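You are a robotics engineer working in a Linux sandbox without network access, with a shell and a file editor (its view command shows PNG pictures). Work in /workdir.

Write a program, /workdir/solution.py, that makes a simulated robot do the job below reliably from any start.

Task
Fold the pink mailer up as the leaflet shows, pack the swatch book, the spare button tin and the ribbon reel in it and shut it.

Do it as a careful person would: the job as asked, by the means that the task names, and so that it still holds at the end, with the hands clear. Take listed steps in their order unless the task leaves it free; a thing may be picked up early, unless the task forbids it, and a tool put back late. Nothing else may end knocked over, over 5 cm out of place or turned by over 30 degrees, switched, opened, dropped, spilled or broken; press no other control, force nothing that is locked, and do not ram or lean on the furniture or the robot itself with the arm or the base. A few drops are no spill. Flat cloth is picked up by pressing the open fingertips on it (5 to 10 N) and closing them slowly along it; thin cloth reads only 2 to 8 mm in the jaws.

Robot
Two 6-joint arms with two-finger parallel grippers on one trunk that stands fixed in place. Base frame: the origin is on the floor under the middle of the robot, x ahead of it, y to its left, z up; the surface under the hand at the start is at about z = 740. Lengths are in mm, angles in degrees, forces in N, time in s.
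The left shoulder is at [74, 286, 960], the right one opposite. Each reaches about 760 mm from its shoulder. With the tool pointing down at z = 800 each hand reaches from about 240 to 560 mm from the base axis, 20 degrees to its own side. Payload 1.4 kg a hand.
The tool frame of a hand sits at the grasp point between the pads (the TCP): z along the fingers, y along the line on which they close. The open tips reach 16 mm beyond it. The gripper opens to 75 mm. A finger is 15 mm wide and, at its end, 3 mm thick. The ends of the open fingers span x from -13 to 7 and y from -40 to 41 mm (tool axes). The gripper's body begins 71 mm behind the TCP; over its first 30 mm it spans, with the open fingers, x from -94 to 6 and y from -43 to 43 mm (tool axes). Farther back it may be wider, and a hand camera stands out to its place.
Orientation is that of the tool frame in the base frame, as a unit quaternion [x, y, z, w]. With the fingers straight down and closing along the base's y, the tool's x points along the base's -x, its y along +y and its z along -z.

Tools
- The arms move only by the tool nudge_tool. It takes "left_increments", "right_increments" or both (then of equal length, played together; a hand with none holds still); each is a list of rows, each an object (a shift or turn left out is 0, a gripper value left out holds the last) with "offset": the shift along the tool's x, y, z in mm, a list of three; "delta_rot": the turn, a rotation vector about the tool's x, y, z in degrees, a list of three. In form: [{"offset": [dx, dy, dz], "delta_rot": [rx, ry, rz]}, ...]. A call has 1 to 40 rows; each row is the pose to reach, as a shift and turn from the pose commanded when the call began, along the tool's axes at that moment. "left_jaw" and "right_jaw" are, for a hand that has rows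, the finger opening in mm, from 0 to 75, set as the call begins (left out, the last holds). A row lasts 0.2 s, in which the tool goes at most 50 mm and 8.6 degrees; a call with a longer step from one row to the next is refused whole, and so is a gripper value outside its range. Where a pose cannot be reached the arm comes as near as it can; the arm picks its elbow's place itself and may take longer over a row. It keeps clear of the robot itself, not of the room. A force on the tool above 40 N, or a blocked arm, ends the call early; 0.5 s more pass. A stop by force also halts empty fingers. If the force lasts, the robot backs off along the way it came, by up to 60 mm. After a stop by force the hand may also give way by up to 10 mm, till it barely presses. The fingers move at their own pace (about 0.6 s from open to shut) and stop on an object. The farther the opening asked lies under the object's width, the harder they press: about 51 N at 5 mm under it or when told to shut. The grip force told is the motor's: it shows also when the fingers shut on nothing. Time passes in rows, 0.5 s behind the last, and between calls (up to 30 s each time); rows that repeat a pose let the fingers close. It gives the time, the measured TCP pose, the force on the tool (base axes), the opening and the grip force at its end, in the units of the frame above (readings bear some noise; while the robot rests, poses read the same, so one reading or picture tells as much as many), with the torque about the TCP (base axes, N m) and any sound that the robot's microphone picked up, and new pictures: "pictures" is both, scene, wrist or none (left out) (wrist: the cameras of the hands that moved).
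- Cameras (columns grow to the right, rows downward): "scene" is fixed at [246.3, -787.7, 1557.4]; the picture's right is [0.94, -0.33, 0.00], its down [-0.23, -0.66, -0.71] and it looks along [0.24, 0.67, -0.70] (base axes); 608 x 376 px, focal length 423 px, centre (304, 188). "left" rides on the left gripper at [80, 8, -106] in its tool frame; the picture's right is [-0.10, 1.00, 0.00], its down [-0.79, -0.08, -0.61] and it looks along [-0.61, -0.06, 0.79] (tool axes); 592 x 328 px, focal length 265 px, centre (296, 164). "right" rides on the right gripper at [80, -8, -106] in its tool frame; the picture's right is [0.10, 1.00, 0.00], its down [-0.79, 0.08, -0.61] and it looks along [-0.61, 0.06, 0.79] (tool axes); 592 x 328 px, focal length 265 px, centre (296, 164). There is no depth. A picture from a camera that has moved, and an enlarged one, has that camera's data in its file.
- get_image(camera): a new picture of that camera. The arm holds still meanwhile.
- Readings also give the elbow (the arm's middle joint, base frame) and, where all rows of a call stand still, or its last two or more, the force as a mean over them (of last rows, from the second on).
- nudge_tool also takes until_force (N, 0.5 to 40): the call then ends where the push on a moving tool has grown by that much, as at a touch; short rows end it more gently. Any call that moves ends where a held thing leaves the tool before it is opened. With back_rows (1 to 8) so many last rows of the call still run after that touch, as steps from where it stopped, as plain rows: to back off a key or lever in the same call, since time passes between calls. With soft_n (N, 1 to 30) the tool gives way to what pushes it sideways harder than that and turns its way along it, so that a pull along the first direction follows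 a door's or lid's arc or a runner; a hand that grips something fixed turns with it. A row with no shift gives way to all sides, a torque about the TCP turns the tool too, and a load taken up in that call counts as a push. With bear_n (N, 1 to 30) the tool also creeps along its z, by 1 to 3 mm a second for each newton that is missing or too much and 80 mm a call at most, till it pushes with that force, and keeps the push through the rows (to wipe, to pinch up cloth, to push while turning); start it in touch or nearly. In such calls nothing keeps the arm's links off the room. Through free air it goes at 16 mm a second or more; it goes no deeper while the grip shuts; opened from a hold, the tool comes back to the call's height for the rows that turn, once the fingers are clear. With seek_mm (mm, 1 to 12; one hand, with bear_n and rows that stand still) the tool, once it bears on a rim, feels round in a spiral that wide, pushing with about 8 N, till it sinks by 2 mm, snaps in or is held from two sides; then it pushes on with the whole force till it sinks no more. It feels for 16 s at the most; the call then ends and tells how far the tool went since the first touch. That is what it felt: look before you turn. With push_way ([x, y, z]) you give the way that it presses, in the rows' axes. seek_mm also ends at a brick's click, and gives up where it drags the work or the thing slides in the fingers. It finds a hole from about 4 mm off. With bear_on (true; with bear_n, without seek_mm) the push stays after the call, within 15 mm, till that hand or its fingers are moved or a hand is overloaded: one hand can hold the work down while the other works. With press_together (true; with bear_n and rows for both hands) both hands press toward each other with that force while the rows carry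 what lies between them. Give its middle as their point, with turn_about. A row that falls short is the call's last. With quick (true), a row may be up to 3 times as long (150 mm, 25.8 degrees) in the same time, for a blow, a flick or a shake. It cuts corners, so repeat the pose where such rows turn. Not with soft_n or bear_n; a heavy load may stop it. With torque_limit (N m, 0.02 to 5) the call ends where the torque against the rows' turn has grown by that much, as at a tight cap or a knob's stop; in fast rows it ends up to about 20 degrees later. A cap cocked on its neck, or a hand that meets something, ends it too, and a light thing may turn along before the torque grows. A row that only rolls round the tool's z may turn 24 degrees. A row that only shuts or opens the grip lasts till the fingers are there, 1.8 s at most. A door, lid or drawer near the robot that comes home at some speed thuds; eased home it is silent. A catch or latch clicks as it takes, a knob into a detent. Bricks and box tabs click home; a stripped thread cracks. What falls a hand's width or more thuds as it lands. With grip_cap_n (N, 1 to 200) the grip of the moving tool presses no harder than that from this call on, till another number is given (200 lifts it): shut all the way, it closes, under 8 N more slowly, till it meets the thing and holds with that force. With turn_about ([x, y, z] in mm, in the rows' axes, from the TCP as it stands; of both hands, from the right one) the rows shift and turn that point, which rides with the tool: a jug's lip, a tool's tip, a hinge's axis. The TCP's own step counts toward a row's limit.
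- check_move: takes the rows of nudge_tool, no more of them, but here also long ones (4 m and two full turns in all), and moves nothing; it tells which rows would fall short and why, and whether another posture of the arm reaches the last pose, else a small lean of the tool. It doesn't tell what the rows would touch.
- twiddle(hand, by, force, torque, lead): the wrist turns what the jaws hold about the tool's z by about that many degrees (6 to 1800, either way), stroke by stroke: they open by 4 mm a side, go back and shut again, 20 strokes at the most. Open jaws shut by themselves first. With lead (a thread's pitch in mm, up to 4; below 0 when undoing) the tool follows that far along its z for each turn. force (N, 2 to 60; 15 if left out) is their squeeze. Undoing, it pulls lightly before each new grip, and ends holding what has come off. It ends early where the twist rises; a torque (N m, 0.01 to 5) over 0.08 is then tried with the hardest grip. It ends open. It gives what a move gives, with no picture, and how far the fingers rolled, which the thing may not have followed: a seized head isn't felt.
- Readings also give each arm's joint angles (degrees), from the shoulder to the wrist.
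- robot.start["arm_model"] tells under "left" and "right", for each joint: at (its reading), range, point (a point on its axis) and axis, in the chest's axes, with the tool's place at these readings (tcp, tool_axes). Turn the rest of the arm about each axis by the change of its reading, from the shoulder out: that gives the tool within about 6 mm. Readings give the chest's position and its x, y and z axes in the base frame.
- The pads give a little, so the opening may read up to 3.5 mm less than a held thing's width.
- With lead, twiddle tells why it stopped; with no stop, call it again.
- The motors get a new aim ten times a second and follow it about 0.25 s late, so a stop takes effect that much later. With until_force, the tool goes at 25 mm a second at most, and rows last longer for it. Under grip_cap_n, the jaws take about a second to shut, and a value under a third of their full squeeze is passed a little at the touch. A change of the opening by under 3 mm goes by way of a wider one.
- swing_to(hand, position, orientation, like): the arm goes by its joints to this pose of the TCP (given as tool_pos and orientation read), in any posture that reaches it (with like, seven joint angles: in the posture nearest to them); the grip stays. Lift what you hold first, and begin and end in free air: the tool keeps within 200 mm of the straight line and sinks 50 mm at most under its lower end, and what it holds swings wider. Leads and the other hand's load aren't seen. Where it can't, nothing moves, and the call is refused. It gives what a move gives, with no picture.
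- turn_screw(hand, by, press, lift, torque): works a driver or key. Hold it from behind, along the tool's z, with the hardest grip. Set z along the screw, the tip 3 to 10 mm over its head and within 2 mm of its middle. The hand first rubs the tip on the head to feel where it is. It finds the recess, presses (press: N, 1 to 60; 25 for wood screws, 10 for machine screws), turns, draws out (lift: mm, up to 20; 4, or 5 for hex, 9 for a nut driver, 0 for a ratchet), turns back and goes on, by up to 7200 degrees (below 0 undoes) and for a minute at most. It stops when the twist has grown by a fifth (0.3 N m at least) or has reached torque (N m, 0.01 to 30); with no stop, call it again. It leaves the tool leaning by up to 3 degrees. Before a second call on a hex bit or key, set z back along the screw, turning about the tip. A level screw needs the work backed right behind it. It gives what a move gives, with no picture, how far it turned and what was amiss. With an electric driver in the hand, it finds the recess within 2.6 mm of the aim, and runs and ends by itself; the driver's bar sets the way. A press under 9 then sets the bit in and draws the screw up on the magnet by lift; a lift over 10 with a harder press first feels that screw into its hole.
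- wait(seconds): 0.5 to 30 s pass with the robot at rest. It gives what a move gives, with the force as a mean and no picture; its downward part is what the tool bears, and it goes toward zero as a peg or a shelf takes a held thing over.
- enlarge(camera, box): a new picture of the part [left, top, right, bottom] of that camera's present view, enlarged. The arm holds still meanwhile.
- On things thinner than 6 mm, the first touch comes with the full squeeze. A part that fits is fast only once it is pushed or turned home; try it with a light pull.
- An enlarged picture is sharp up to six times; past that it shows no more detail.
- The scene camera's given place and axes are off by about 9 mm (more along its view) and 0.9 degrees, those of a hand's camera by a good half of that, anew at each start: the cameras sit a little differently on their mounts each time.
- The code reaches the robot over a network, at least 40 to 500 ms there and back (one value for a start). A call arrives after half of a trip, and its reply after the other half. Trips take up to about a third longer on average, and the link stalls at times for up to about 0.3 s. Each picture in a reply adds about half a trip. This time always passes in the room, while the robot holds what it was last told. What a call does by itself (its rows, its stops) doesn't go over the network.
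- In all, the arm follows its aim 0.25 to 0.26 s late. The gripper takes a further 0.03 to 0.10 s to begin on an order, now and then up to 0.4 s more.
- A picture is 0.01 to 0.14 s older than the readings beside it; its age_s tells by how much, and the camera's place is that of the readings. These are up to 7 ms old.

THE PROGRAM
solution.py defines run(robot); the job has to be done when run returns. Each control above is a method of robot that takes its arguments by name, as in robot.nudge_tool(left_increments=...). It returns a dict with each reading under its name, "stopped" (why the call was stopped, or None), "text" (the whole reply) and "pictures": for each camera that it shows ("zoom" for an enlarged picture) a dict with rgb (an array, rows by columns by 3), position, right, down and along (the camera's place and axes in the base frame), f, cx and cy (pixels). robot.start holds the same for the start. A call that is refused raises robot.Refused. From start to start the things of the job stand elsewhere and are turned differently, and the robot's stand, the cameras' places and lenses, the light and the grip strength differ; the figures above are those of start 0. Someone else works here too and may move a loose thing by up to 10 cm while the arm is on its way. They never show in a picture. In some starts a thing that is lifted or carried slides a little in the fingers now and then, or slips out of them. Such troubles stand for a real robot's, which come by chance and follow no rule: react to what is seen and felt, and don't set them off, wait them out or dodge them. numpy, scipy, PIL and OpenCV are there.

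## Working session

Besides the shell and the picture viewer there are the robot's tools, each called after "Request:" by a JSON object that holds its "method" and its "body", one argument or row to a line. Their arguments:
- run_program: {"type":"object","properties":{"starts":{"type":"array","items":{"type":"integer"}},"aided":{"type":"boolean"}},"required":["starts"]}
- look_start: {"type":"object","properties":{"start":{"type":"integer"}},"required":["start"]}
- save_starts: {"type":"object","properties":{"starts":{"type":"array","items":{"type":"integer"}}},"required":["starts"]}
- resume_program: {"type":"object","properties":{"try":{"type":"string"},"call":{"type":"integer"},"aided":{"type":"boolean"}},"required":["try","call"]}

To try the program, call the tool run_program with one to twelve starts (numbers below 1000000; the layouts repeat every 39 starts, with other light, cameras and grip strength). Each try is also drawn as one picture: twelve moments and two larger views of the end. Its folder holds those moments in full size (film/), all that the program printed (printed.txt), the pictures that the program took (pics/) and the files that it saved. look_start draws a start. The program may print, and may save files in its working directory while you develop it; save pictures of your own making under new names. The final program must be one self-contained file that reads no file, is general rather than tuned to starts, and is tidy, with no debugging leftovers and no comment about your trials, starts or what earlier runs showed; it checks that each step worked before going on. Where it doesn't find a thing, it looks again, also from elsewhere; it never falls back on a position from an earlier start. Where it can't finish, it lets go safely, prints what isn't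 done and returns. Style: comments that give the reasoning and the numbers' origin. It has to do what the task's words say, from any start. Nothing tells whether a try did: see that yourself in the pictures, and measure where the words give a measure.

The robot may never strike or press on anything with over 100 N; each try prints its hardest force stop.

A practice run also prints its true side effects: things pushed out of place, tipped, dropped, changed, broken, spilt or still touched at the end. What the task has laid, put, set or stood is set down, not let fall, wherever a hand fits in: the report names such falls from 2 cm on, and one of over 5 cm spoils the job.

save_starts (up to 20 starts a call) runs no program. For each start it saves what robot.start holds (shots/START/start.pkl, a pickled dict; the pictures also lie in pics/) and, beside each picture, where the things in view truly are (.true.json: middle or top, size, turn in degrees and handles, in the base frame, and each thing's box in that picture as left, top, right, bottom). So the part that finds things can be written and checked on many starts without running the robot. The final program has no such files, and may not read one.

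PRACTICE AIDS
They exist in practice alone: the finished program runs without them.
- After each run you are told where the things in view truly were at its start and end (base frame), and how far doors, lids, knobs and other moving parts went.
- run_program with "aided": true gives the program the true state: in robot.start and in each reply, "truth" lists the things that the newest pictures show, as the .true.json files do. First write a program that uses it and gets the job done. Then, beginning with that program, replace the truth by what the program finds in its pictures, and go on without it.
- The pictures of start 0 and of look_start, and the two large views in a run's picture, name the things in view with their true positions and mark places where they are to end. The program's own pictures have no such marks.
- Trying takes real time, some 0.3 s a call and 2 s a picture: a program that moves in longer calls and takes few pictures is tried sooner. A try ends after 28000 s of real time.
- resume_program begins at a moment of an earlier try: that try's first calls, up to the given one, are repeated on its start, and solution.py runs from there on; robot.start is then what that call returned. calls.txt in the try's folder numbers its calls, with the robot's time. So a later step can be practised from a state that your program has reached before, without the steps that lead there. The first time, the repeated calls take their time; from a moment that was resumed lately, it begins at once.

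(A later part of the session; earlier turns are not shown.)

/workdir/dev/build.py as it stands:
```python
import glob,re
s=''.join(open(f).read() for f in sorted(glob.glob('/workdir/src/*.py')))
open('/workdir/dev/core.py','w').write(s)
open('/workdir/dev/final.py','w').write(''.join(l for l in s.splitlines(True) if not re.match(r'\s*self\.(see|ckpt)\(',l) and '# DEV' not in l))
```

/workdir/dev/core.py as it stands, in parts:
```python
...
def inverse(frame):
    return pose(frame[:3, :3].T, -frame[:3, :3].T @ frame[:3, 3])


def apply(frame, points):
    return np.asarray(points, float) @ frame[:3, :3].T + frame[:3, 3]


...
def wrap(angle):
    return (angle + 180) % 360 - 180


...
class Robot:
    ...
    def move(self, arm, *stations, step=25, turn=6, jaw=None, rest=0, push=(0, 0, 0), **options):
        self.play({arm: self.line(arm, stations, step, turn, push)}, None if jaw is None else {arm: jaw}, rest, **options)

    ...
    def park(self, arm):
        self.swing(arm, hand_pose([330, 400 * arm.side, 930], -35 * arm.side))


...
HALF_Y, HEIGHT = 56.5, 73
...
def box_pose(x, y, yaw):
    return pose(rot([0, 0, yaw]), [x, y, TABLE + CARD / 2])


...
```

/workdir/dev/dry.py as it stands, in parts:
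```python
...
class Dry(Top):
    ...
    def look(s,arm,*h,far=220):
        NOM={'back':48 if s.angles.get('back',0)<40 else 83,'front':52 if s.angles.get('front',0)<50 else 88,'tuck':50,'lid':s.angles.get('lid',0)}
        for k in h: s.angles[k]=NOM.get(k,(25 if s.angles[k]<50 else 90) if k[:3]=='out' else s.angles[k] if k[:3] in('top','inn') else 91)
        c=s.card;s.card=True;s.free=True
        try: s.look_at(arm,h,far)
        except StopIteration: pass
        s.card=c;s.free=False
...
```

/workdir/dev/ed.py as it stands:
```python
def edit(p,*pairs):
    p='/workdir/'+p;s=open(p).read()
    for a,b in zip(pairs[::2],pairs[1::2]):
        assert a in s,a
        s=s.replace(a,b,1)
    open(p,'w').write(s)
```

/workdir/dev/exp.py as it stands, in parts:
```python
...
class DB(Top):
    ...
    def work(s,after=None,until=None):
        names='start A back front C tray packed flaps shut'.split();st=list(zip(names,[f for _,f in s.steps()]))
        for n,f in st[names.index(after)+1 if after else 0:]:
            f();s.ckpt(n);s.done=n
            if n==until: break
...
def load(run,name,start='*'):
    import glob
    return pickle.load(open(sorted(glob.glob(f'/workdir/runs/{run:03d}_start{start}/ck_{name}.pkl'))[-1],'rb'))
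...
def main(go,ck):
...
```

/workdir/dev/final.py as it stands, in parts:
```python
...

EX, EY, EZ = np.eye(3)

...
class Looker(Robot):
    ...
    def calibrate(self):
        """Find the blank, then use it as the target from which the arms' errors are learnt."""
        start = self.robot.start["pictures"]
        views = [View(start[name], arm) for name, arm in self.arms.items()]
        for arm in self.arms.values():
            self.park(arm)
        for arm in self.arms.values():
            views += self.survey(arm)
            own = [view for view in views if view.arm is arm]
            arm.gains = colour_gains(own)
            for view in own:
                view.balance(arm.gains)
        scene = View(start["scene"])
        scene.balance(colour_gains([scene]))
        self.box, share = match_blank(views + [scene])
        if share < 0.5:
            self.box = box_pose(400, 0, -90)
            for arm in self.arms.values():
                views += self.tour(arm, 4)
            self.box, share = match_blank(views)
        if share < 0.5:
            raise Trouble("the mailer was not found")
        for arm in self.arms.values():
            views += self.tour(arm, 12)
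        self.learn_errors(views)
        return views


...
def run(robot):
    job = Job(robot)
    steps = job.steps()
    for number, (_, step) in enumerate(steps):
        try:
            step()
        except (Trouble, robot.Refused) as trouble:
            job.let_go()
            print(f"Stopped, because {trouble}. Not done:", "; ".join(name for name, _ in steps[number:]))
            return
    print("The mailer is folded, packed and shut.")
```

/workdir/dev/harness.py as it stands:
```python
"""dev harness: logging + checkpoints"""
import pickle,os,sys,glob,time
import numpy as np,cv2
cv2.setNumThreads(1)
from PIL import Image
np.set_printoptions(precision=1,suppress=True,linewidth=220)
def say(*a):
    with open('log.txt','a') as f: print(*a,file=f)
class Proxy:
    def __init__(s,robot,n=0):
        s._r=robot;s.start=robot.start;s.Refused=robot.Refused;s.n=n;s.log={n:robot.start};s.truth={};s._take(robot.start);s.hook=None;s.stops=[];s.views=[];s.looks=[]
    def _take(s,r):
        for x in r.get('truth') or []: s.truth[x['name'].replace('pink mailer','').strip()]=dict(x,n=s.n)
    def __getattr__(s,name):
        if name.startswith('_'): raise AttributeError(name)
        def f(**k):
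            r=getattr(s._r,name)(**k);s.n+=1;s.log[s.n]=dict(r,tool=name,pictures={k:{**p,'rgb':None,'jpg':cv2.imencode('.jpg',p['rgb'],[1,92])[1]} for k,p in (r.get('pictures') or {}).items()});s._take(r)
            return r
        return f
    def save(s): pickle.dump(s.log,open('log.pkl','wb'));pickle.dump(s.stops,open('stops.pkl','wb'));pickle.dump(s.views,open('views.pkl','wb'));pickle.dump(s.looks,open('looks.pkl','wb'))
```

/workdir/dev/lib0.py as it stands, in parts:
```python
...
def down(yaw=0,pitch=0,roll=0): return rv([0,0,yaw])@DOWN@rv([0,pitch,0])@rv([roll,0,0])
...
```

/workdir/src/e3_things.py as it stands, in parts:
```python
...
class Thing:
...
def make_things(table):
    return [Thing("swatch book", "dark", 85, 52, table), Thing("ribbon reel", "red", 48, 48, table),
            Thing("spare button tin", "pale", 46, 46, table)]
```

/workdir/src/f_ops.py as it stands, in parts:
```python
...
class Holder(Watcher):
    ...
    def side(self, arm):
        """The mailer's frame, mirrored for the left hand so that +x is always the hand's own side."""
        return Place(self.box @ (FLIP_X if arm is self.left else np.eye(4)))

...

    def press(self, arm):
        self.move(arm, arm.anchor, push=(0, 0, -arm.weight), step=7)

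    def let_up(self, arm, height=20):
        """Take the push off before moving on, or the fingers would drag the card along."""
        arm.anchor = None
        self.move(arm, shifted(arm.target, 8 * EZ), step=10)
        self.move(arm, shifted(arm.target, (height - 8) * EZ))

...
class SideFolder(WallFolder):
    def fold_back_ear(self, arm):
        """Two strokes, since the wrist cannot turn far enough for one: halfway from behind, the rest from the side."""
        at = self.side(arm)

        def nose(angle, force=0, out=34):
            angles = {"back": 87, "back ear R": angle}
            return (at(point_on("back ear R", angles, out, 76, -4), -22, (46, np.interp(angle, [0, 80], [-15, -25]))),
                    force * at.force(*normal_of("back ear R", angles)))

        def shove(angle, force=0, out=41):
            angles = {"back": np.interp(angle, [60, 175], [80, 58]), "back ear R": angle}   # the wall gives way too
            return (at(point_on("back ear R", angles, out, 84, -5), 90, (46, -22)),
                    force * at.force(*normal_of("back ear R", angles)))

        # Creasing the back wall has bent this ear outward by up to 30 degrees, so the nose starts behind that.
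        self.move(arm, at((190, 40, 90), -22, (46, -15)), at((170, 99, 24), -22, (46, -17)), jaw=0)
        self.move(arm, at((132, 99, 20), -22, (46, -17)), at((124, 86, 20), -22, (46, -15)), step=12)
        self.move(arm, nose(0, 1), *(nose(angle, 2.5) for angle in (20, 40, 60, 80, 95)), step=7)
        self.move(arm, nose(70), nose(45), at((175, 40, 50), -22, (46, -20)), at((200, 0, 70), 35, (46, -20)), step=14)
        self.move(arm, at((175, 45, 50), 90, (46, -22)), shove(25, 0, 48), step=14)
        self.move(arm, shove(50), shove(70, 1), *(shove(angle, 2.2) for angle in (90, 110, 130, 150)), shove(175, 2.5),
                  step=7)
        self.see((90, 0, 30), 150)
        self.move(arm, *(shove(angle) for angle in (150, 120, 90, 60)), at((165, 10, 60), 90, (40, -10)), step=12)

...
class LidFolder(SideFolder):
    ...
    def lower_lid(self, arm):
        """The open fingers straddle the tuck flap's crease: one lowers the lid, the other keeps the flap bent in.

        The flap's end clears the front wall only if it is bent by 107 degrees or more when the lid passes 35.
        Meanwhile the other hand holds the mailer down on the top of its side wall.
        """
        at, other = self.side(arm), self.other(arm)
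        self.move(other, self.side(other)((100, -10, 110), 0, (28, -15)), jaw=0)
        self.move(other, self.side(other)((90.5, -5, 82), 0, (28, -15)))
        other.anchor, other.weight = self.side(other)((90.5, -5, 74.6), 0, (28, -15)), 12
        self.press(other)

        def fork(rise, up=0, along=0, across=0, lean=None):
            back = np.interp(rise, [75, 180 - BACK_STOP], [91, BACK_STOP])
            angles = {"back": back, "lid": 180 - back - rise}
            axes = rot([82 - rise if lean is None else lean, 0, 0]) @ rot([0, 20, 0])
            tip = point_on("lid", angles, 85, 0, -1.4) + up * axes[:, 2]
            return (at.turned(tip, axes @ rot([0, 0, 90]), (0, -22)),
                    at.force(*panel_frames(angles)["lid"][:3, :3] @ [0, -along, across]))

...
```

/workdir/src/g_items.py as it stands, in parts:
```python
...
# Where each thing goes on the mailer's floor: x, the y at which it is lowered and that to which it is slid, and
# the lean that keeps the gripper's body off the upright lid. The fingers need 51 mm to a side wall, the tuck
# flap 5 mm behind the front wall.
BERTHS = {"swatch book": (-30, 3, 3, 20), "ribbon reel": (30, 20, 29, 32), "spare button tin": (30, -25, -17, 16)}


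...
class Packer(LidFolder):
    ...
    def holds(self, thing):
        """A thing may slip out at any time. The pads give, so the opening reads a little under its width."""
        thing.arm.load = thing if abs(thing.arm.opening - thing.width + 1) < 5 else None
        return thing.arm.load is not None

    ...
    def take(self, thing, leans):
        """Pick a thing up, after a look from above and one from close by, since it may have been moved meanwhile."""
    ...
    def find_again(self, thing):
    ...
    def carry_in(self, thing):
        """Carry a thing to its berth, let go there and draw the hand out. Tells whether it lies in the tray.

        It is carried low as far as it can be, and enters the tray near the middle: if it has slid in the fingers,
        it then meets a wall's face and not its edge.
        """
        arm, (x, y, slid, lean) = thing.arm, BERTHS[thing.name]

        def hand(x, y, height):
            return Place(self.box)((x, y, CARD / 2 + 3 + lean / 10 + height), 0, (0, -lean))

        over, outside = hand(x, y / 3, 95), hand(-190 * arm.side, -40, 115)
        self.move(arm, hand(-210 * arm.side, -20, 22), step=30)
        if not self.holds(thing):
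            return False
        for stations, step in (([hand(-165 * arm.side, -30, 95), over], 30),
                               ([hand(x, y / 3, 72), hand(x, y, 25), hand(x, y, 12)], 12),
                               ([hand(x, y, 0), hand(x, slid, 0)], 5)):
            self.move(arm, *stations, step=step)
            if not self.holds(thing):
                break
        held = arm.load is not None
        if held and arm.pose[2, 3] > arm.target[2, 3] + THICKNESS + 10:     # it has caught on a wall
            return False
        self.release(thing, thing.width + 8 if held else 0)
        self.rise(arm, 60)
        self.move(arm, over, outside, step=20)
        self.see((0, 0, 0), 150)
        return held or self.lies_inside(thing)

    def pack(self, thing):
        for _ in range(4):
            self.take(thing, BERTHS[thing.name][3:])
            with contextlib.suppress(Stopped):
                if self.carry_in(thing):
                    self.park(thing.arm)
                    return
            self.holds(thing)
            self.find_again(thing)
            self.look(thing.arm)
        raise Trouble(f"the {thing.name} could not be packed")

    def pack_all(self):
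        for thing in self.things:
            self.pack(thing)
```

View /workdir/dev/a.png

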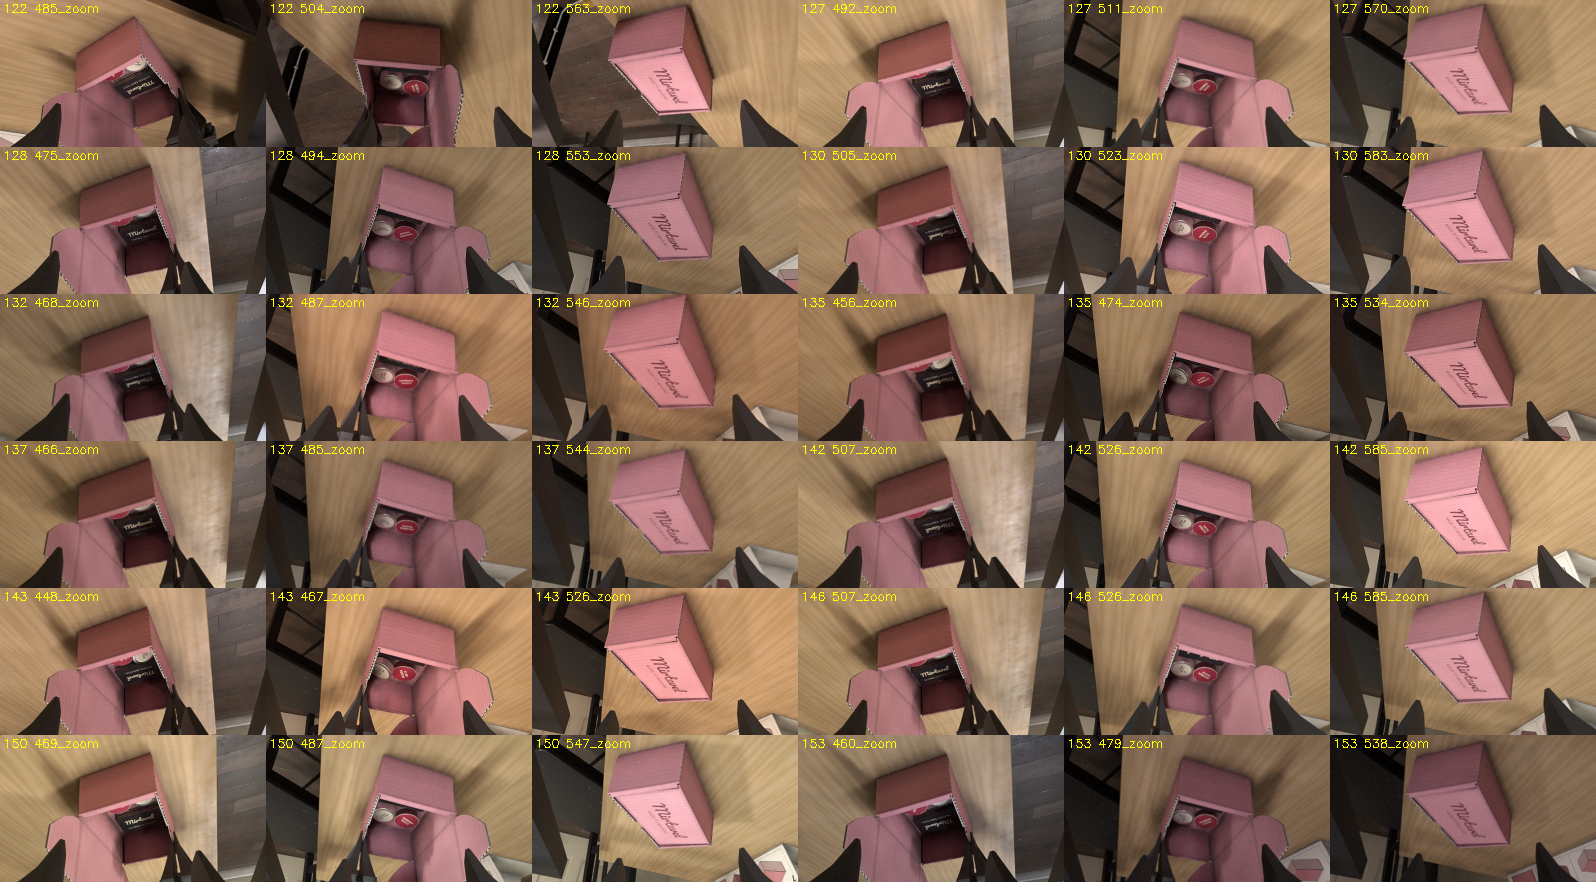

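```bash
cd /workdir; python3 - <<'EOF'
import cv2,glob,numpy as np
ims=[]
for s in (122,135,143,128):
    z=sorted(glob.glob(f'runs/079_start{s}/pics/*_zoom.png'))
    ims.append(np.vstack([cv2.resize(cv2.imread(z[-k])[70:270,170:430],None,fx=1.3,fy=1.3,interpolation=cv2.INTER_CUBIC) for k in (9,7)]))
cv2.imwrite('dev/a.png',np.hstack(ims))
EOF
cd dev; cat > t25.py <<'EOF'
# where the things lie in the tray (aided runs)
from exp import *
import glob,sys
for d in sorted(sum([glob.glob('../runs/'+a) for a in sys.argv[1:]],[])):
    try: n,B,T=pickle.load(open(d+'/ck_packed.pkl','rb'))
    except Exception: continue
    L=pickle.load(open(d+'/log.pkl','rb'));out={}
    for k in range(n,n+16):
        tr={x['name']:x for x in L.get(k,{}).get('truth') or []}
        if 'pink mailer' in tr:
            m=tr['pink mailer'];M=inverse(box_pose(*m['centre'][:2],m['yaw']))
            for t in ('swatch book','ribbon reel','spare button tin'):
                if t in tr and t not in out: out[t]=f"{t[-4:]} {apply(M,tr[t]['centre']).round()} tilt {tr[t].get('tilt')}"+(f" yaw {wrap(2*(tr[t]['yaw']-m['yaw']-90))/2:.0f}" if 'book' in t else '')
    print(d[8:],*sorted(out.values()),sep=' | ')
EOF
python3 t25.py '07[47]_*'
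```

```text
074_start40 |  tin [ 30. -24.  10.] tilt 0 | book [-32.   4.  10.] tilt 0 yaw 1 | reel [32. 23. 10.] tilt 0
074_start47 |  tin [ 29. -24.  10.] tilt 0 | book [-33.   3.  10.] tilt 0 yaw 1 | reel [31. 22. 10.] tilt 0
074_start53 |  tin [ 30. -24.  10.] tilt 0 | book [-35.  -0.  10.] tilt 0 yaw 1 | reel [27. 23. 10.] tilt 0
074_start56 |  tin [ 31. -22.  10.] tilt 0 | book [-33.  -0.  10.] tilt 0 yaw 0 | reel [29. 25. 10.] tilt 0
074_start58 |  tin [ 28. -21.  10.] tilt 0 | book [-34.  -2.  10.] tilt 0 yaw 1 | reel [28. 25. 10.] tilt 0
074_start66 |  tin [ 28. -20.  10.] tilt 0 | book [-33.  -1.  10.] tilt 0 yaw 1 | reel [31. 27. 10.] tilt 0
074_start67 |  tin [ 30. -21.  10.] tilt 0 | book [-33.   1.  10.] tilt 0 yaw 1 | reel [30. 25. 10.] tilt 0
074_start73 |  tin [ 31. -22.  10.] tilt 0 | book [-33.   3.  10.] tilt 0 yaw 1 | reel [31. 24. 10.] tilt 0
074_start76 |  tin [ 30. -21.  10.] tilt 0 | book [-32.   0.  10.] tilt 0 yaw 1 | reel [30. 26. 10.] tilt 0
077_start100 |  tin [ 30. -24.  10.] tilt 0 | book [-34.  -2.  10.] tilt 0 yaw 1 | reel [26. 23. 10.] tilt 0
077_start108 |  tin [ 30. -25.  10.] tilt 0 | book [-35.   2.  10.] tilt 0 yaw 0 | reel [30. 21. 10.] tilt 0
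077_start113 |  tin [ 29. -24.  10.] tilt 0 | book [-34.  -2.  10.] tilt 0 yaw 0 | reel [29. 23. 10.] tilt 0
077_start78 |  tin [ 31. -25.  10.] tilt 0 | book [-32.  -3.  10.] tilt 0 yaw 0 | reel [30. 21. 10.] tilt 0
077_start80 |  tin [ 27. -24.  10.] tilt 0 | book [-35.  -6.  10.] tilt 0 yaw 0 | reel [29. 23. 10.] tilt 0
077_start81 |  tin [ 30. -24.  10.] tilt 0 | book [-35.  -3.  10.] tilt 0 yaw 1 | reel [29. 22. 10.] tilt 0
077_start82 |  tin [ 31. -20.  19.] tilt 28 | book [-32.  -1.  10.] tilt 0 yaw 0 | reel [29. 19. 10.] tilt 0
077_start84 |  tin [ 31. -21.  10.] tilt 0 | book [-33.  -1.  10.] tilt 0 yaw 0 | reel [32. 25. 10.] tilt 0
077_start85 |  tin [ 29. -22.  10.] tilt 0 | book [-32.   2.  10.] tilt 0 yaw 1 | reel [31. 25. 10.] tilt 0
077_start87 |  tin [ 29. -30.  18.] tilt 26 | book [-32.  -4.  10.] tilt 0 yaw 1 | reel [30. 12. 10.] tilt 0
077_start94 |  tin [ 32. -23.  10.] tilt 0 | book [-35.  -4.  10.] tilt 0 yaw -1 | reel [29. 23. 10.] tilt 0
```

View /workdir/dev/a.png

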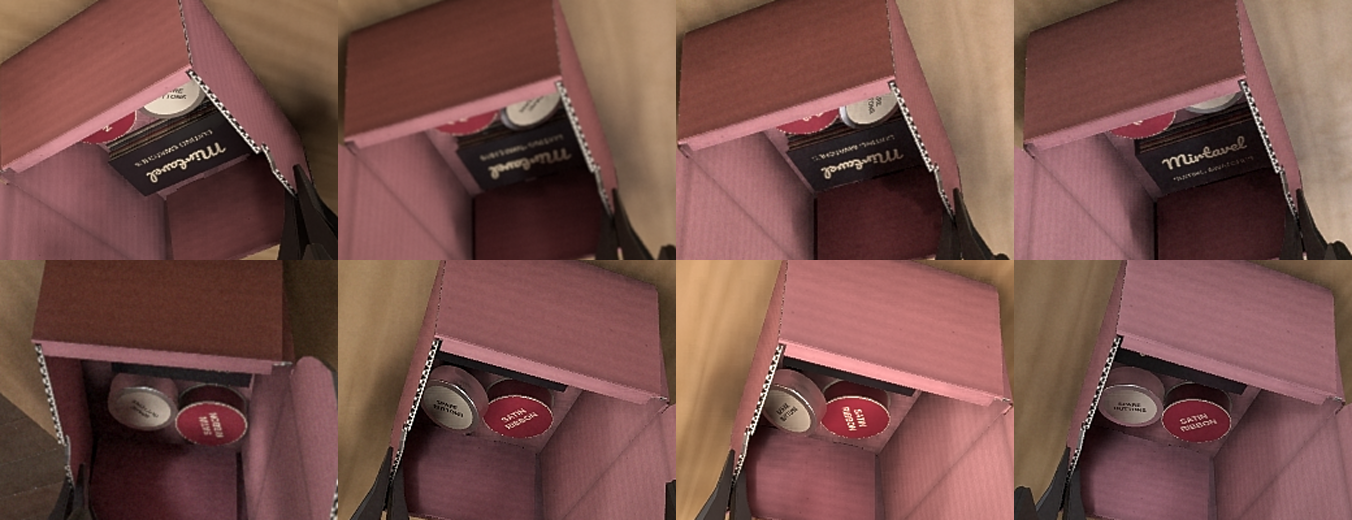

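```bash
cd /workdir; cp -r src bak/src_v1; cat > /tmp/e5.py <<'EOF'
import sys; sys.path.insert(0,'/workdir/dev')
from ed import edit
edit('src/e3_things.py','''Thing("ribbon reel", "red", 48, 48, table),
            Thing("spare button tin", "pale", 46, 46, table)]''','''Thing("spare button tin", "pale", 46, 46, table),
            Thing("ribbon reel", "red", 48, 48, table)]''')
edit('src/f_ops.py',
'''    def press(self, arm):
''','''    def hold_wall(self, arm, y, lean):
        """Press the finished tray down on the top of a side wall, whose three layers are 9 mm wide."""
        at = self.side(arm)
        self.move(arm, at((100, y - 5, 110), 0, (28, lean)), jaw=0)
        self.move(arm, at((90.5, y, 82), 0, (28, lean)))
        arm.anchor, arm.weight = at((90.5, y, HEIGHT + 1.6), 0, (28, lean)), 12
        self.press(arm)

    def press(self, arm):
''',
'''        Meanwhile the other hand holds the mailer down on the top of its side wall.
        """
        at, other = self.side(arm), self.other(arm)
        self.move(other, self.side(other)((100, -10, 110), 0, (28, -15)), jaw=0)
        self.move(other, self.side(other)((90.5, -5, 82), 0, (28, -15)))
        other.anchor, other.weight = self.side(other)((90.5, -5, 74.6), 0, (28, -15)), 12
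        self.press(other)
''','''        """
        at = self.side(arm)
        self.hold_wall(self.other(arm), -5, -15)
''')
edit('src/g_items.py',
'''# the lean that keeps the gripper's body off the upright lid. The fingers need 51 mm to a side wall, the tuck
# flap 5 mm behind the front wall.
BERTHS = {"swatch book": (-30, 3, 3, 20), "ribbon reel": (30, 20, 29, 32), "spare button tin": (30, -25, -17, 16)}
''','''# the lean at which the hand fits between the front wall and the upright lid. The fingers need 51 mm to a side
# wall, the tuck flap 5 mm behind the front wall. Only a tin that touches the back wall leaves the reel room enough.
BERTHS = {"swatch book": (-30, 3, 0, 20), "spare button tin": (30, 20, 31, 32), "ribbon reel": (30, -25, -20, 16)}
''',
'''[hand(x, y, 0), hand(x, slid, 0)], 5)):''','''[hand(x, y, 0), (hand(x, slid, 0), 1.5 * self.box[:3, 1])], 5)):''',
'''    def pack(self, thing):
        for _ in range(4):
            self.take(thing, BERTHS[thing.name][3:])
            with contextlib.suppress(Stopped):
                if self.carry_in(thing):
                    self.park(thing.arm)
                    return
            self.holds(thing)
            self.find_again(thing)
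            self.look(thing.arm)
''','''    def pack(self, thing):
        """The gripper's body brushes the lid, which would push the light tray away: the other hand holds that down."""
        arm, helper = thing.arm, self.other(thing.arm)
        self.hold_wall(helper, -22, -24)
        for _ in range(4):
            self.look(arm)
            self.take(thing, BERTHS[thing.name][3:])
            with contextlib.suppress(Stopped):
                if self.carry_in(thing):
                    self.let_up(helper, 50)
                    self.park(helper)
                    self.park(arm)
                    return
            self.holds(thing)
            self.find_again(thing)
            self.press(helper)
''')
EOF
python3 /tmp/e5.py; python3 dev/build.py; python3 dev/lint.py; cd dev; cat dry.py; for p in "0 687" "30 540" "-30 540"; do set -- $p; echo "-- $p"; SH=$1 OTH=30 F=409,114,-8 python3 t2.py 409 114 -8 $2 1 2>&1 | cut -c1-150| tail -22; done
```

```text
unused ['run', '__init__', '__init__', '__init__', '__init__', '__init__', '__init__', '__init__', '__call__', '__init__', 'EY']
attrs never read set()
undefined set()
long [] lines 2250
"""kinematic dry run: reach, stand, leaflet, table, hand-hand"""
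from plan import *
import core,sys,os
OTH=float(os.environ.get('OTH',20))
Top=[c for c in vars(core).values() if isinstance(c,type) and issubclass(c,Robot)][-1]
class Dry(Top):
    def __init__(s,box,ang=None):
        s.arms={}
        for n,sd in SIDES.items():
            T=hand_pose([330,400*sd,930],-35*sd);s.arms[n]=Arm(n,{n+'_orientation':Rotation.from_matrix(T[:3,:3]).as_quat(),n+'_tool_pos':T[:3,3],n+'_opening':0,n+'_joint angles':[0]*7})
        s.left,s.right=s.arms['left'],s.arms['right'];s.box=box;s.sounds=[];s.angles=dict(ang or {});s.k=0;s.ims=[];s.state=None;s.rows=0;s.card=False
    def line(s,arm,stations,step=25,turn=6,push=(0,0,0)):
        out=[];last=arm.target
        for st in stations:
            g=st[0] if isinstance(st,tuple) else st;far,an=distance(last,g);n=max(1,int(max(far/25,an/8))+1)
            for t in np.arange(1,n+1)/n: out.append((between(last,g,t),np.array(st[1] if isinstance(st,tuple) else push,float)))
            last=g
        s.bad=[(arm.room(T,F),apply(inverse(s.box),apply(T,[0,0,TIP])),arm.solve(T)[0]) for T,F in out]
        return [b[2] for b in s.bad]
    def swing(s,arm,goal,jaw=None,**o):
        if jaw is not None: arm.jaw=arm.opening=jaw
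        q=arm.solve(goal)[0];n=int(abs(q-arm.goal).max()/5)+1;s.play({arm:[arm.goal+(q-arm.goal)*(k+1)/n for k in range(n)]},swing=True)
    def play(s,rows,jaws=None,rest=0,swing=False,**o):
        s.k+=1;fr=sys._getframe();
        while fr.f_code.co_name in('play','move','swing','grip','rise','park','hold','press_on','look_at','look'): fr=fr.f_back
        for a,j in (jaws or {}).items(): a.jaw=a.opening=j
        for a,path in rows.items():
            b=s.left if a is s.right else s.right;ot=cKDTree(np.concatenate(list(arm_cloud(b.side,b.q,b.jaw).values())));w={}
            for q in path:
                T=chain(a.side,q)[0];cl=arm_cloud(a.side,q,a.jaw);P=np.concatenate(list(cl.values()));tip=apply(inverse(s.box),apply(T,[0,0,TIP])).round()
                c={'room':(a.room(T) if swing else 99,8),'other':(ot.query(P[::3],distance_upper_bound=80)[0].min(),OTH),'leaflet':(room_gap(cl)[1],15),'wall':(a.wall-(P[:,1]*a.side).max(),25),'table':(min(v[:,2].min() for k,v in cl.items() if k[:3] not in('tip','fin'))-TABLE,10)}
                if swing or s.card:
                    for k,v in clear(cl,s.box,s.angles,() if swing or getattr(s,'free',0) else ('',),15).items():
                        if not swing and k[1] not in getattr(s,'only',PANELS): continue
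                        if swing or k[0][:3]!='fin' or v<1: c['/'.join(k)]=(v,12 if k[0][:3]!='fin' or swing else 1)
                for k,(v,lim) in c.items():
                    if v<lim and v<w.get(k,(99,))[0]: w[k]=(round(v),tip)
            if not swing and hasattr(s,'bad'):
                m=min(s.bad,key=lambda t:t[0])
                if m[0]<8: w['room']=(round(m[0]),m[1].round(),m[2].round())
                del s.bad
            if w: print(f'{fr.f_code.co_name}:{fr.f_lineno} {a.name[0]}',*[f'{k} {v[0]}@{v[1]}'+(f' q{v[2]}' if len(v)>2 else '') for k,v in sorted(w.items(),key=lambda t:t[1][0])[:4]])
            a.goal=a.aim=a.q=path[-1]
    def press_on(s,*a,**k): return True
    def see(s,*a): pass
    def look(s,arm,*h,far=220):
        NOM={'back':48 if s.angles.get('back',0)<40 else 83,'front':52 if s.angles.get('front',0)<50 else 88,'tuck':50,'lid':s.angles.get('lid',0)}
        for k in h: s.angles[k]=NOM.get(k,(25 if s.angles[k]<50 else 90) if k[:3]=='out' else s.angles[k] if k[:3] in('top','inn') else 91)
        c=s.card;s.card=True;s.free=True
        try: s.look_at(arm,h,far)
        except StopIteration: pass
        s.card=c;s.free=False
    def picture(s,arm): raise StopIteration
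    def pinch(s,arm): arm.jaw=arm.opening=2.5;return True
    clicks=property(lambda s:2,lambda s,v:None)
    def ckpt(s,*a): pass
    def snap(s,view=(200,35)): s.ims.append(draw([(a.side,a.q,a.jaw) for a in s.arms.values()],s.box,s.angles,view,size=(310,250),scale=.5,label=str(len(s.ims))))
-- 0 687
roll_down:1596 r other 26@[ 65. -22.  56.]
roll_down:1600 r other 25@[ 67. -22.  43.]
press:1238 r room 6@[ 90. -22.  75.] q[ 25.  11. 137.  -3.  75.  29.]
swatch book 4.567568460059043
take:15 l wall 13@[-600.  -49.   74.]
take:15 l room 4@[-609.  -58.   28.] q[-47.  40.  96.  43. 110.  88.] wall 5@[-609.  -58.   28.]
carry_in:2027 l wristlink/tuck 12@[-30.   3.   6.]
press:1238 l room 6@[-90. -22.  75.] q[ 25.  11. 137.  -3.  75.  29.]
spare button tin 19.700000000000003
carry_in:2027 r rail/lid 11@[30. 31.  8.]
press:1238 l room 6@[-90. -22.  75.] q[ 25.  11. 137.  -3.  75.  29.]
ribbon reel 22.900000000000002
slide:1289 r room 8@[ 48. -56.  51.] q[  23.   32.  106.   53.   59. -110.]
press:1238 r room 8@[ 48. -56.  50.] q[  23.   32.  106.   53.   59. -110.]
fold_tuck:1690 l other 25@[-25.  47. 182.]
fold_tuck:1694 l other 25@[-25.  48. 185.]
drop_handle:1272 r room 8@[ 48. -56.  50.] q[  23.   32.  106.   53.   59. -110.]
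drop_handle:1275 r room 7@[130. -70. 130.] q[  10.   35.   82.   81.   60. -105.]
press:1238 l room 6@[-40. -35.  73.] q[ 54.  22. 117.  11.  92.   3.]
press_lid:1759 r room 7@[130. -70. 130.] q[  10.   35.   82.   81.   60. -105.]
press_lid:1763 r room 7@[130. -70. 130.] q[  10.   35.   82.   81.   60. -105.]
shut:1774 r room 8@[146. -83. 134.]
-- 30 540
scoop:1341 l wall -26@[-21. 260.  36.] room -11@[-21. 260.  36.] q[-28.  48.  90.  49.  49. -24.]
raise_back:1354 l wall -20@[-22. 257.  48.] room -10@[-22. 257.  48.] q[-27.  49.  86.  56.  50. -31.]
fold_back_ear:1486 r leaflet 4@[170.  99.  24.]
fold_back_ear:1487 r leaflet 2@[132.  99.  20.]
start_side:1537 l wall 24@[-275.  -28.   12.]
roll_down:1596 r other 23@[ 65. -22.  56.]
roll_down:1600 r other 25@[ 67. -22.  43.]
swatch book 8.19454199187739
take:15 l room 8@[-423.  -59.   74.] wall 13@[-423.  -59.   74.]
take:15 l room 5@[-432.  -68.   28.] q[-28.  25. 121.  40. 109. 108.] wall 10@[-432.  -68.   28.]
carry_in:2021 l wall 22@[-420.  -65.   28.]
carry_in:2027 l wristlink/tuck 11@[-30.   3.  18.]
carry_in:2027 l wristlink/tuck 9@[-30.   3.   6.]
spare button tin 19.700000000000003
carry_in:2027 r rail/lid 11@[30. 31.  8.]
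ribbon reel 22.900000000000002
fold_tuck:1690 l room 6@[-25.  47. 182.] q[ 65.  40. 133. -82. 160. -89.] other 25@[-25.  47. 182.]
fold_tuck:1694 l other 25@[-25.  48. 185.]
drop_handle:1275 r room 7@[130. -70. 130.] q[  14.   38.   77.   81.   59. -100.]
press_lid:1759 r room 7@[130. -70. 130.] q[  14.   38.   77.   81.   59. -100.]
press_lid:1763 r room 7@[130. -70. 130.] q[  14.   38.   77.   81.   59. -100.]
shut:1774 r room 8@[151. -86. 135.]
-- -30 540
scoop:1339 l wall -43@[-21. 276.  36.] room -16@[-21. 276.  36.] q[-30.  51.  85.  53.  50. -26.]
scoop:1341 l wall -26@[-21. 260.  36.] room -11@[-21. 260.  36.] q[-28.  48.  90.  49.  49. -24.]
raise_back:1354 l wall -20@[-22. 257.  48.] room -10@[-22. 257.  48.] q[-27.  49.  86.  56.  50. -31.]
fold_back_ear:1486 r leaflet 4@[170.  99.  24.]
fold_back_ear:1487 r leaflet 2@[132.  99.  20.]
roll_down:1596 l other 30@[-65. -22.  56.]
swatch book 8.19454199187739
take:15 l room 8@[-483.  -59.   74.] wall 13@[-483.  -59.   74.]
take:15 l room 5@[-492.  -68.   28.] q[-28.  25. 121.  40. 109. 108.] wall 10@[-492.  -68.   28.]
spare button tin 19.700000000000003
carry_in:2027 r rail/lid 11@[30. 31.  8.]
ribbon reel 22.900000000000002
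slide:1289 r room 2@[ 48. -56.  51.] q[  18.   33.  105.   56.   60. -116.]
press:1238 r room 2@[ 48. -56.  50.] q[  18.   33.  105.   56.   60. -116.]
fold_tuck:1690 l other 25@[-25.  47. 182.]
fold_tuck:1694 l other 25@[-25.  48. 185.]
drop_handle:1272 r room 2@[ 48. -56.  50.] q[  18.   33.  105.   56.   60. -116.]
drop_handle:1275 r room 2@[ 48. -57.  72.] q[  18.   30.  103.   60.   60. -116.]
hold_wall:1232 r room 5@[126. -63. 128.] q[   6.   38.   79.   83.   60. -101.]
press_lid:1759 r room 3@[130. -70. 130.] q[   6.   37.   79.   85.   62. -110.]
press_lid:1763 r room 3@[130. -70. 130.] q[   6.   37.   79.   85.   62. -110.]
shut:1774 r room 5@[142. -82. 134.]
```

```bash
cd /workdir; grep CKPT runs/077_start82/log.txt runs/077_start87/log.txt | grep tray; cat > solution.py <<'EOF'
import sys,time,os
sys.path.insert(0,'/workdir/dev')
from exp import *
def go(B):
    B.things.sort(key=lambda t:list(BERTHS).index(t.name))
    B.work(after='tray')
run=main(go,[(77,'tray')])
EOF
```

```text
runs/077_start82/log.txt:CKPT tray 408
runs/077_start87/log.txt:CKPT tray 427
```

Request:
{"method": "resume_program", "body": {
  "try": "077_start87",
  "call": 427,
  "aided": true
}}

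```text
start 87: the program ran to its end; ended at 1219 s after 179 calls; force stops 0; side effects: none; picture: runs/080_start87/film.png
truly, at the start (base frame, mm): pink mailer middle [285.0, 12.0, 741.0], turned -100.0 degrees; swatch book middle [472.0, 306.0, 748.0], turned 27.0 degrees; pink mailer inside top [289.0, 11.0, 743.0], turned -100.0 degrees; spare button tin middle [467.0, -245.0, 748.0], turned 173.0 degrees; ribbon reel middle [328.0, -317.0, 748.0], turned 107.0 degrees; pink mailer right inner wall middle [249.0, -194.0, 741.0], turned to 0.0 degrees (shut 90.0, open 0.0); pink mailer right wall top middle [256.0, -156.0, 741.0], turned to 0.0 degrees (shut 90.0, open 0.0); pink mailer right back ear middle [355.0, -118.0, 741.0], turned to 0.0 degrees (shut 90.0, open 0.0); pink mailer right outer wall middle [263.0, -116.0, 741.0], turned to -0.0 degrees (shut 90.0, open 0.0); pink mailer left outer wall middle [308.0, 140.0, 741.0], turned to -0.0 degrees (shut 90.0, open 0.0); pink mailer left wall top middle [315.0, 179.0, 741.0], turned to 0.0 degrees (shut 90.0, open 0.0); pink mailer right lid wing middle [447.0, -128.0, 741.0], turned to 0.0 degrees (shut 90.0, open 0.0); pink mailer left back ear middle [396.0, 109.0, 741.0], turned to 0.0 degrees (shut 90.0, open 0.0); pink mailer left inner wall middle [322.0, 217.0, 741.0], turned to 0.0 degrees (shut 90.0, open 0.0); pink mailer left front ear middle [215.0, 141.0, 741.0], turned to -0.0 degrees (shut 90.0, open 0.0); pink mailer back wall middle [377.0, -5.0, 741.0], turned to -0.0 degrees (shut 90.0, open 0.0)
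truly, at the end (base frame, mm): pink mailer middle [367.0, -35.0, 741.0], turned -51.0 degrees; pink mailer right front ear middle [399.0, -125.0, 777.0], turned to 89.5 degrees (shut 90.0, open 0.0); pink mailer right wall top middle [424.0, -105.0, 815.0], turned to 81.4 degrees (shut 90.0, open 0.0); pink mailer right outer wall middle [426.0, -108.0, 778.0], turned to 89.7 degrees (shut 90.0, open 0.0); pink mailer right inner wall middle [421.0, -102.0, 780.0], turned to 98.0 degrees (shut 90.0, open 0.0); pink mailer right lid wing middle [419.0, -97.0, 785.0], turned to 92.4 degrees (shut 90.0, open 0.0); pink mailer front wall middle [323.0, -70.0, 778.0], turned to 89.3 degrees (shut 90.0, open 0.0); pink mailer tuck flap middle [325.0, -68.0, 777.0], turned to 88.3 degrees (shut 90.0, open 0.0); pink mailer lid middle [367.0, -35.0, 812.0], turned to 91.4 degrees (shut 90.0, open 0.0); pink mailer left wall top middle [311.0, 36.0, 815.0], turned to 80.8 degrees (shut 90.0, open 0.0); pink mailer left outer wall middle [309.0, 38.0, 778.0], turned to 89.7 degrees (shut 90.0, open 0.0); pink mailer left inner wall middle [313.0, 33.0, 780.0], turned to 98.6 degrees (shut 90.0, open 0.0); pink mailer left lid wing middle [318.0, 30.0, 785.0], turned to 92.2 degrees (shut 90.0, open 0.0); leaflet middle [727.0, -266.0, 873.0], turned -90.0 degrees; pink mailer back wall middle [411.0, 0.0, 778.0], turned to 91.0 degrees (shut 90.0, open 0.0)
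truly, parts that move: pink mailer right inner wall turns from 90 (shut) to 0 (open) degrees: 0 at the start, 0 to 109.7 on the way, 98 at the end; pink mailer right wall top turns from 90 (shut) to 0 (open) degrees: 0 at the start, -0.1 to 99.4 on the way, 81.4 at the end; pink mailer right back ear turns from 90 (shut) to 0 (open) degrees: 0 at the start, -60.3 to 172 on the way, 89.5 at the end; pink mailer right outer wall turns from 90 (shut) to 0 (open) degrees: -0 at the start, -0.4 to 90.3 on the way, 89.7 at the end; pink mailer left outer wall turns from 90 (shut) to 0 (open) degrees: -0 at the start, -0.4 to 90.3 on the way, 89.7 at the end; pink mailer left wall top turns from 90 (shut) to 0 (open) degrees: 0 at the start, -0.1 to 99.2 on the way, 80.8 at the end; pink mailer right lid wing turns from 90 (shut) to 0 (open) degrees: 0 at the start, 0 to 172 on the way, 92.4 at the end; pink mailer left back ear turns from 90 (shut) to 0 (open) degrees: 0 at the start, -60.3 to 172 on the way, 89.5 at the end
reached shut
```

```bash
cd /workdir; awk '1;/CKPT packed/{exit}' runs/080_start87/log.txt | grep -v " o75 *$" | cut -c1-140; cd dev; python3 t25.py '080_*'
```

```text
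resumed (77, 'tray', '87')
[428] r 102,-26,111 off 2,1,1 F -1.2,0.7,-1.5 o0 
[429] r 92,-22,82 off 2,0,0 F -0.4,0.2,-0.3 o0 
[430] r 93,-27,75 off 0,2,4 F -1.1,0.9,-12.7 o0 
   SEE 434: box 390 2 741 -89.0 0 lid=0
   LOOK left [377.7  -2.4 -89.4] prior off [-1.2 -2.1] err [-0.8 -0.8] -0.1 met 660 0.69 {}
   take swatch book [304. 520. -45.]
[440] l -526,-67,3 off -1,1,-0 F 0.4,-0.1,0.9 o51 
[441] l -525,-68,26 off 0,1,-1 F 0.1,0.1,0.3 o51 
   took [303.5 523.2 -45. ] true [304.2 524.4 -45.1] lean 20
[442] l -210,-21,26 off -0,-1,-2 F -0.2,-0.9,2.3 o51 
[443] l -31,-1,100 off -1,-2,-2 F 0.2,0.3,-0.0 o51 
[444] l -30,1,19 off 0,-2,1 F 0.2,0.5,-1.0 o51 
[445] l -30,3,7 off -0,3,1 F -0.2,0.7,0.5 o51 
[446] l -29,5,7 off 1,5,1 F -0.2,0.5,0.3 o60 
[447] l -30,-1,55 off -0,-1,-3 F -0.3,-0.1,1.0 o60 
[448] l -188,-40,121 off 2,-0,-0 F -0.2,0.0,-0.0 o60 
   SEE 449: box 391 4 741 -89.0 0
[450] r 90,-27,79 off -3,2,1 F 2.4,-1.5,2.8 o0 
[451] r 91,-30,119 off -1,-0,-2 F 0.7,-0.1,0.8 o0 
[452] r 396,-50,188 off -2,0,-0 F 0.1,-0.2,-0.1 o0 
[453] l -400,-43,188 off 2,0,-1 F -0.2,-0.1,-0.3 o60 
[454] l -100,-28,108 off -0,-1,-2 F -1.1,-0.6,1.6 o0 
[455] l -92,-22,81 off -1,0,-1 F 0.1,0.1,0.1 o0 
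[456] l -93,-28,75 off 1,1,5 F 1.5,1.5,-13.8 o0 
   SEE 460: box 390 4 741 -90.0 0 back=85 lid=-2
   LOOK right [377.8  -1.  -89.9] prior off [ 0.6 -0.9] err [-0.6 -1.1] 0.5 met 604 0.64 {}
   take spare button tin [ 320. -356.    0.]
[465] r 356,-62,4 off -1,-3,-1 F 0.1,0.1,0.1 o66 
[466] r 355,-62,4 off -2,-2,-1 F 0.5,0.6,-1.5 o44 
[467] r 355,-61,29 off -1,-1,-0 F 0.6,0.7,-1.5 o44 
   took [ 321.  -357.5    0. ] true [ 322.  -357.7  173.9] lean 32
[468] r 211,-21,29 off 1,-1,-1 F 0.1,-0.0,0.1 o44 
[469] r 31,7,101 off 1,0,-1 F 0.1,-0.2,0.4 o44 
[470] r 30,18,19 off 0,-2,-0 F 0.1,-0.1,-0.2 o44 
[471] r 28,32,9 off -2,1,1 F -0.1,1.2,-0.9 o44 
[472] r 28,33,9 off -2,2,2 F -0.1,0.9,-1.0 o54 
[473] r 30,30,56 off -0,-1,-3 F 0.2,-0.3,0.2 o54 
[474] r 189,-41,123 off -1,-1,0 F -0.2,0.8,-1.3 o54 
   SEE 475: box 391 3 741 -89.0 0 back=83
[476] l -92,-25,78 off 0,3,0 F -0.7,-0.7,0.3 o0 
[477] l -93,-29,119 off -1,-1,-1 F 0.1,0.1,-0.7 o0 
[478] l -400,-42,188 off 1,0,-1 F 0.1,0.1,0.4 o0 
[479] r 398,-52,189 off -1,-1,0 F -0.1,0.0,0.1 o54 
[480] l -102,-28,110 off -2,-1,-0 F 0.7,0.5,-0.9 o0 
[481] l -92,-22,81 off -1,-0,-1 F -0.2,-0.2,0.5 o0 
[482] l -94,-29,73 off -1,-0,2 F 1.2,1.3,-12.7 o0 
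   SEE 486: box 391 3 741 -89.0 0
   LOOK right [378.9  -1.5 -89.1] prior off [-1.1 -2.2] err [-0.3 -1.3] -0.0 met 644 0.68 {}
   take ribbon reel [ 320. -440.    0.]
[491] r 438,-66,3 off -1,-2,-0 F -0.0,0.3,-0.2 o68 
[492] r 438,-67,3 off -1,-2,-0 F -0.1,0.3,0.2 o47 
[493] r 439,-64,26 off 0,0,-1 F -0.2,-0.1,0.6 o47 
   took [ 319.6 -441.     0. ] true [ 318.9 -442.7   99.9] lean 16
[494] r 211,-22,29 off 1,-2,1 F -0.0,-0.1,-0.1 o47 
[495] r 31,-11,102 off 1,-2,1 F 0.1,-0.0,-0.1 o47 
[496] r 31,-25,20 off 1,-0,2 F -0.2,0.4,-0.8 o47 
[497] r 27,-10,10 off -3,10,4 F -0.1,0.0,-0.2 o47 
[498] r 26,-8,10 off -4,12,4 F -0.0,-0.2,-0.1 o56 
[499] r 30,-20,55 off -0,-0,-3 F 0.3,-0.3,1.3 o56 
[500] r 190,-39,120 off -0,1,-1 F 0.1,-0.0,0.2 o56 
   SEE 501: box 391 3 741 -89.0 0
[502] l -94,-27,78 off -0,2,-0 F -0.2,-0.2,-0.4 o0 
[503] l -94,-29,119 off 0,-0,-1 F -0.5,-0.2,0.4 o0 
[504] l -402,-41,188 off -0,0,-0 F 0.3,0.1,0.5 o0 
[505] r 397,-52,188 off -1,1,-1 F 0.1,-0.1,0.2 o56 
CKPT packed 505
080_start87 |  tin [27. 34. 10.] tilt 0 | book [-38.   1.  10.] tilt 0 yaw 1 | reel [ 26. -12.  10.] tilt 0
```

```bash
cd /workdir; cat > /tmp/e6.py <<'EOF'
import sys; sys.path.insert(0,'/workdir/dev')
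from ed import edit
edit('src/e2_calibrate.py','''        if share < 0.5:
            self.box = box_pose(400, 0, -90)
''','''        if share < 0.5:                     # look again from lower down, aiming at the middle of the hands' reach
            self.box = box_pose(400, 0, -90)
''')
edit('src/i_job.py','''        except (Trouble, robot.Refused) as trouble:
''','''        except Exception as trouble:        # whatever went wrong, the hands are to end clear
''')
edit('src/a_geom.py','EX, EY, EZ = np.eye(3)','EX, EZ = np.eye(3)[::2]')
EOF
python3 /tmp/e6.py; python3 dev/build.py; python3 dev/lint.py; grep -n -i "trial\|earlier\|start [0-9]\|layout\|debug\|showed\|runs\b\|practice\|truth\|open(" dev/final.py; grep -n -A8 "if fit.met.sum() > 200" dev/final.py; sed -n '/def carry_in/,/def pack_all/p' dev/final.py; cp dev/final.py solution.py; cp dev/final.py bak/final_v2.py; python3 -c "import solution"
```

```text
unused ['run', '__init__', '__init__', '__init__', '__init__', '__init__', '__init__', '__init__', '__call__', '__init__']
attrs never read set()
undefined set()
long [] lines 2250
1162:            if fit.met.sum() > 200 and fit.share > 0.45:
1163-                self.box = fit.box
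1164-                self.angles.update({name: fit.angles[name] for name in ("back", *hinges)})
1165-                return
1166-        raise Trouble("the mailer cannot be made out in the pictures")
1167-
1168-
1169-# ---------------------------------------------------------------- handling the card
1170-
    def carry_in(self, thing):
        """Carry a thing to its berth, let go there and draw the hand out. Tells whether it lies in the tray.

        It is carried low as far as it can be, and enters the tray near the middle: if it has slid in the fingers,
        it then meets a wall's face and not its edge.
        """
        arm, (x, y, slid, lean) = thing.arm, BERTHS[thing.name]

        def hand(x, y, height):
            return Place(self.box)((x, y, CARD / 2 + 3 + lean / 10 + height), 0, (0, -lean))

        over, outside = hand(x, y / 3, 95), hand(-190 * arm.side, -40, 115)
        self.move(arm, hand(-210 * arm.side, -20, 22), step=30)
        if not self.holds(thing):
            return False
        for stations, step in (([hand(-165 * arm.side, -30, 95), over], 30),
                               ([hand(x, y / 3, 72), hand(x, y, 25), hand(x, y, 12)], 12),
                               ([hand(x, y, 0), (hand(x, slid, 0), 1.5 * self.box[:3, 1])], 5)):
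            self.move(arm, *stations, step=step)
            if not self.holds(thing):
                break
        held = arm.load is not None
        if held and arm.pose[2, 3] > arm.target[2, 3] + THICKNESS + 10:     # it has caught on a wall
            return False
        self.release(thing, thing.width + 8 if held else 0)
        self.rise(arm, 60)
        self.move(arm, over, outside, step=20)
        return held or self.lies_inside(thing)

    def pack(self, thing):
        """The gripper's body brushes the lid, which would push the light tray away: the other hand holds that down."""
        arm, helper = thing.arm, self.other(thing.arm)
        self.hold_wall(helper, -22, -24)
        for _ in range(4):
            self.look(arm)
            self.take(thing, BERTHS[thing.name][3:])
            with contextlib.suppress(Stopped):
                if self.carry_in(thing):
                    self.let_up(helper, 50)
                    self.park(helper)
                    self.park(arm)
                    return
            self.holds(thing)
            self.find_again(thing)
            self.press(helper)
        raise Trouble(f"the {thing.name} could not be packed")

    def pack_all(self):
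```

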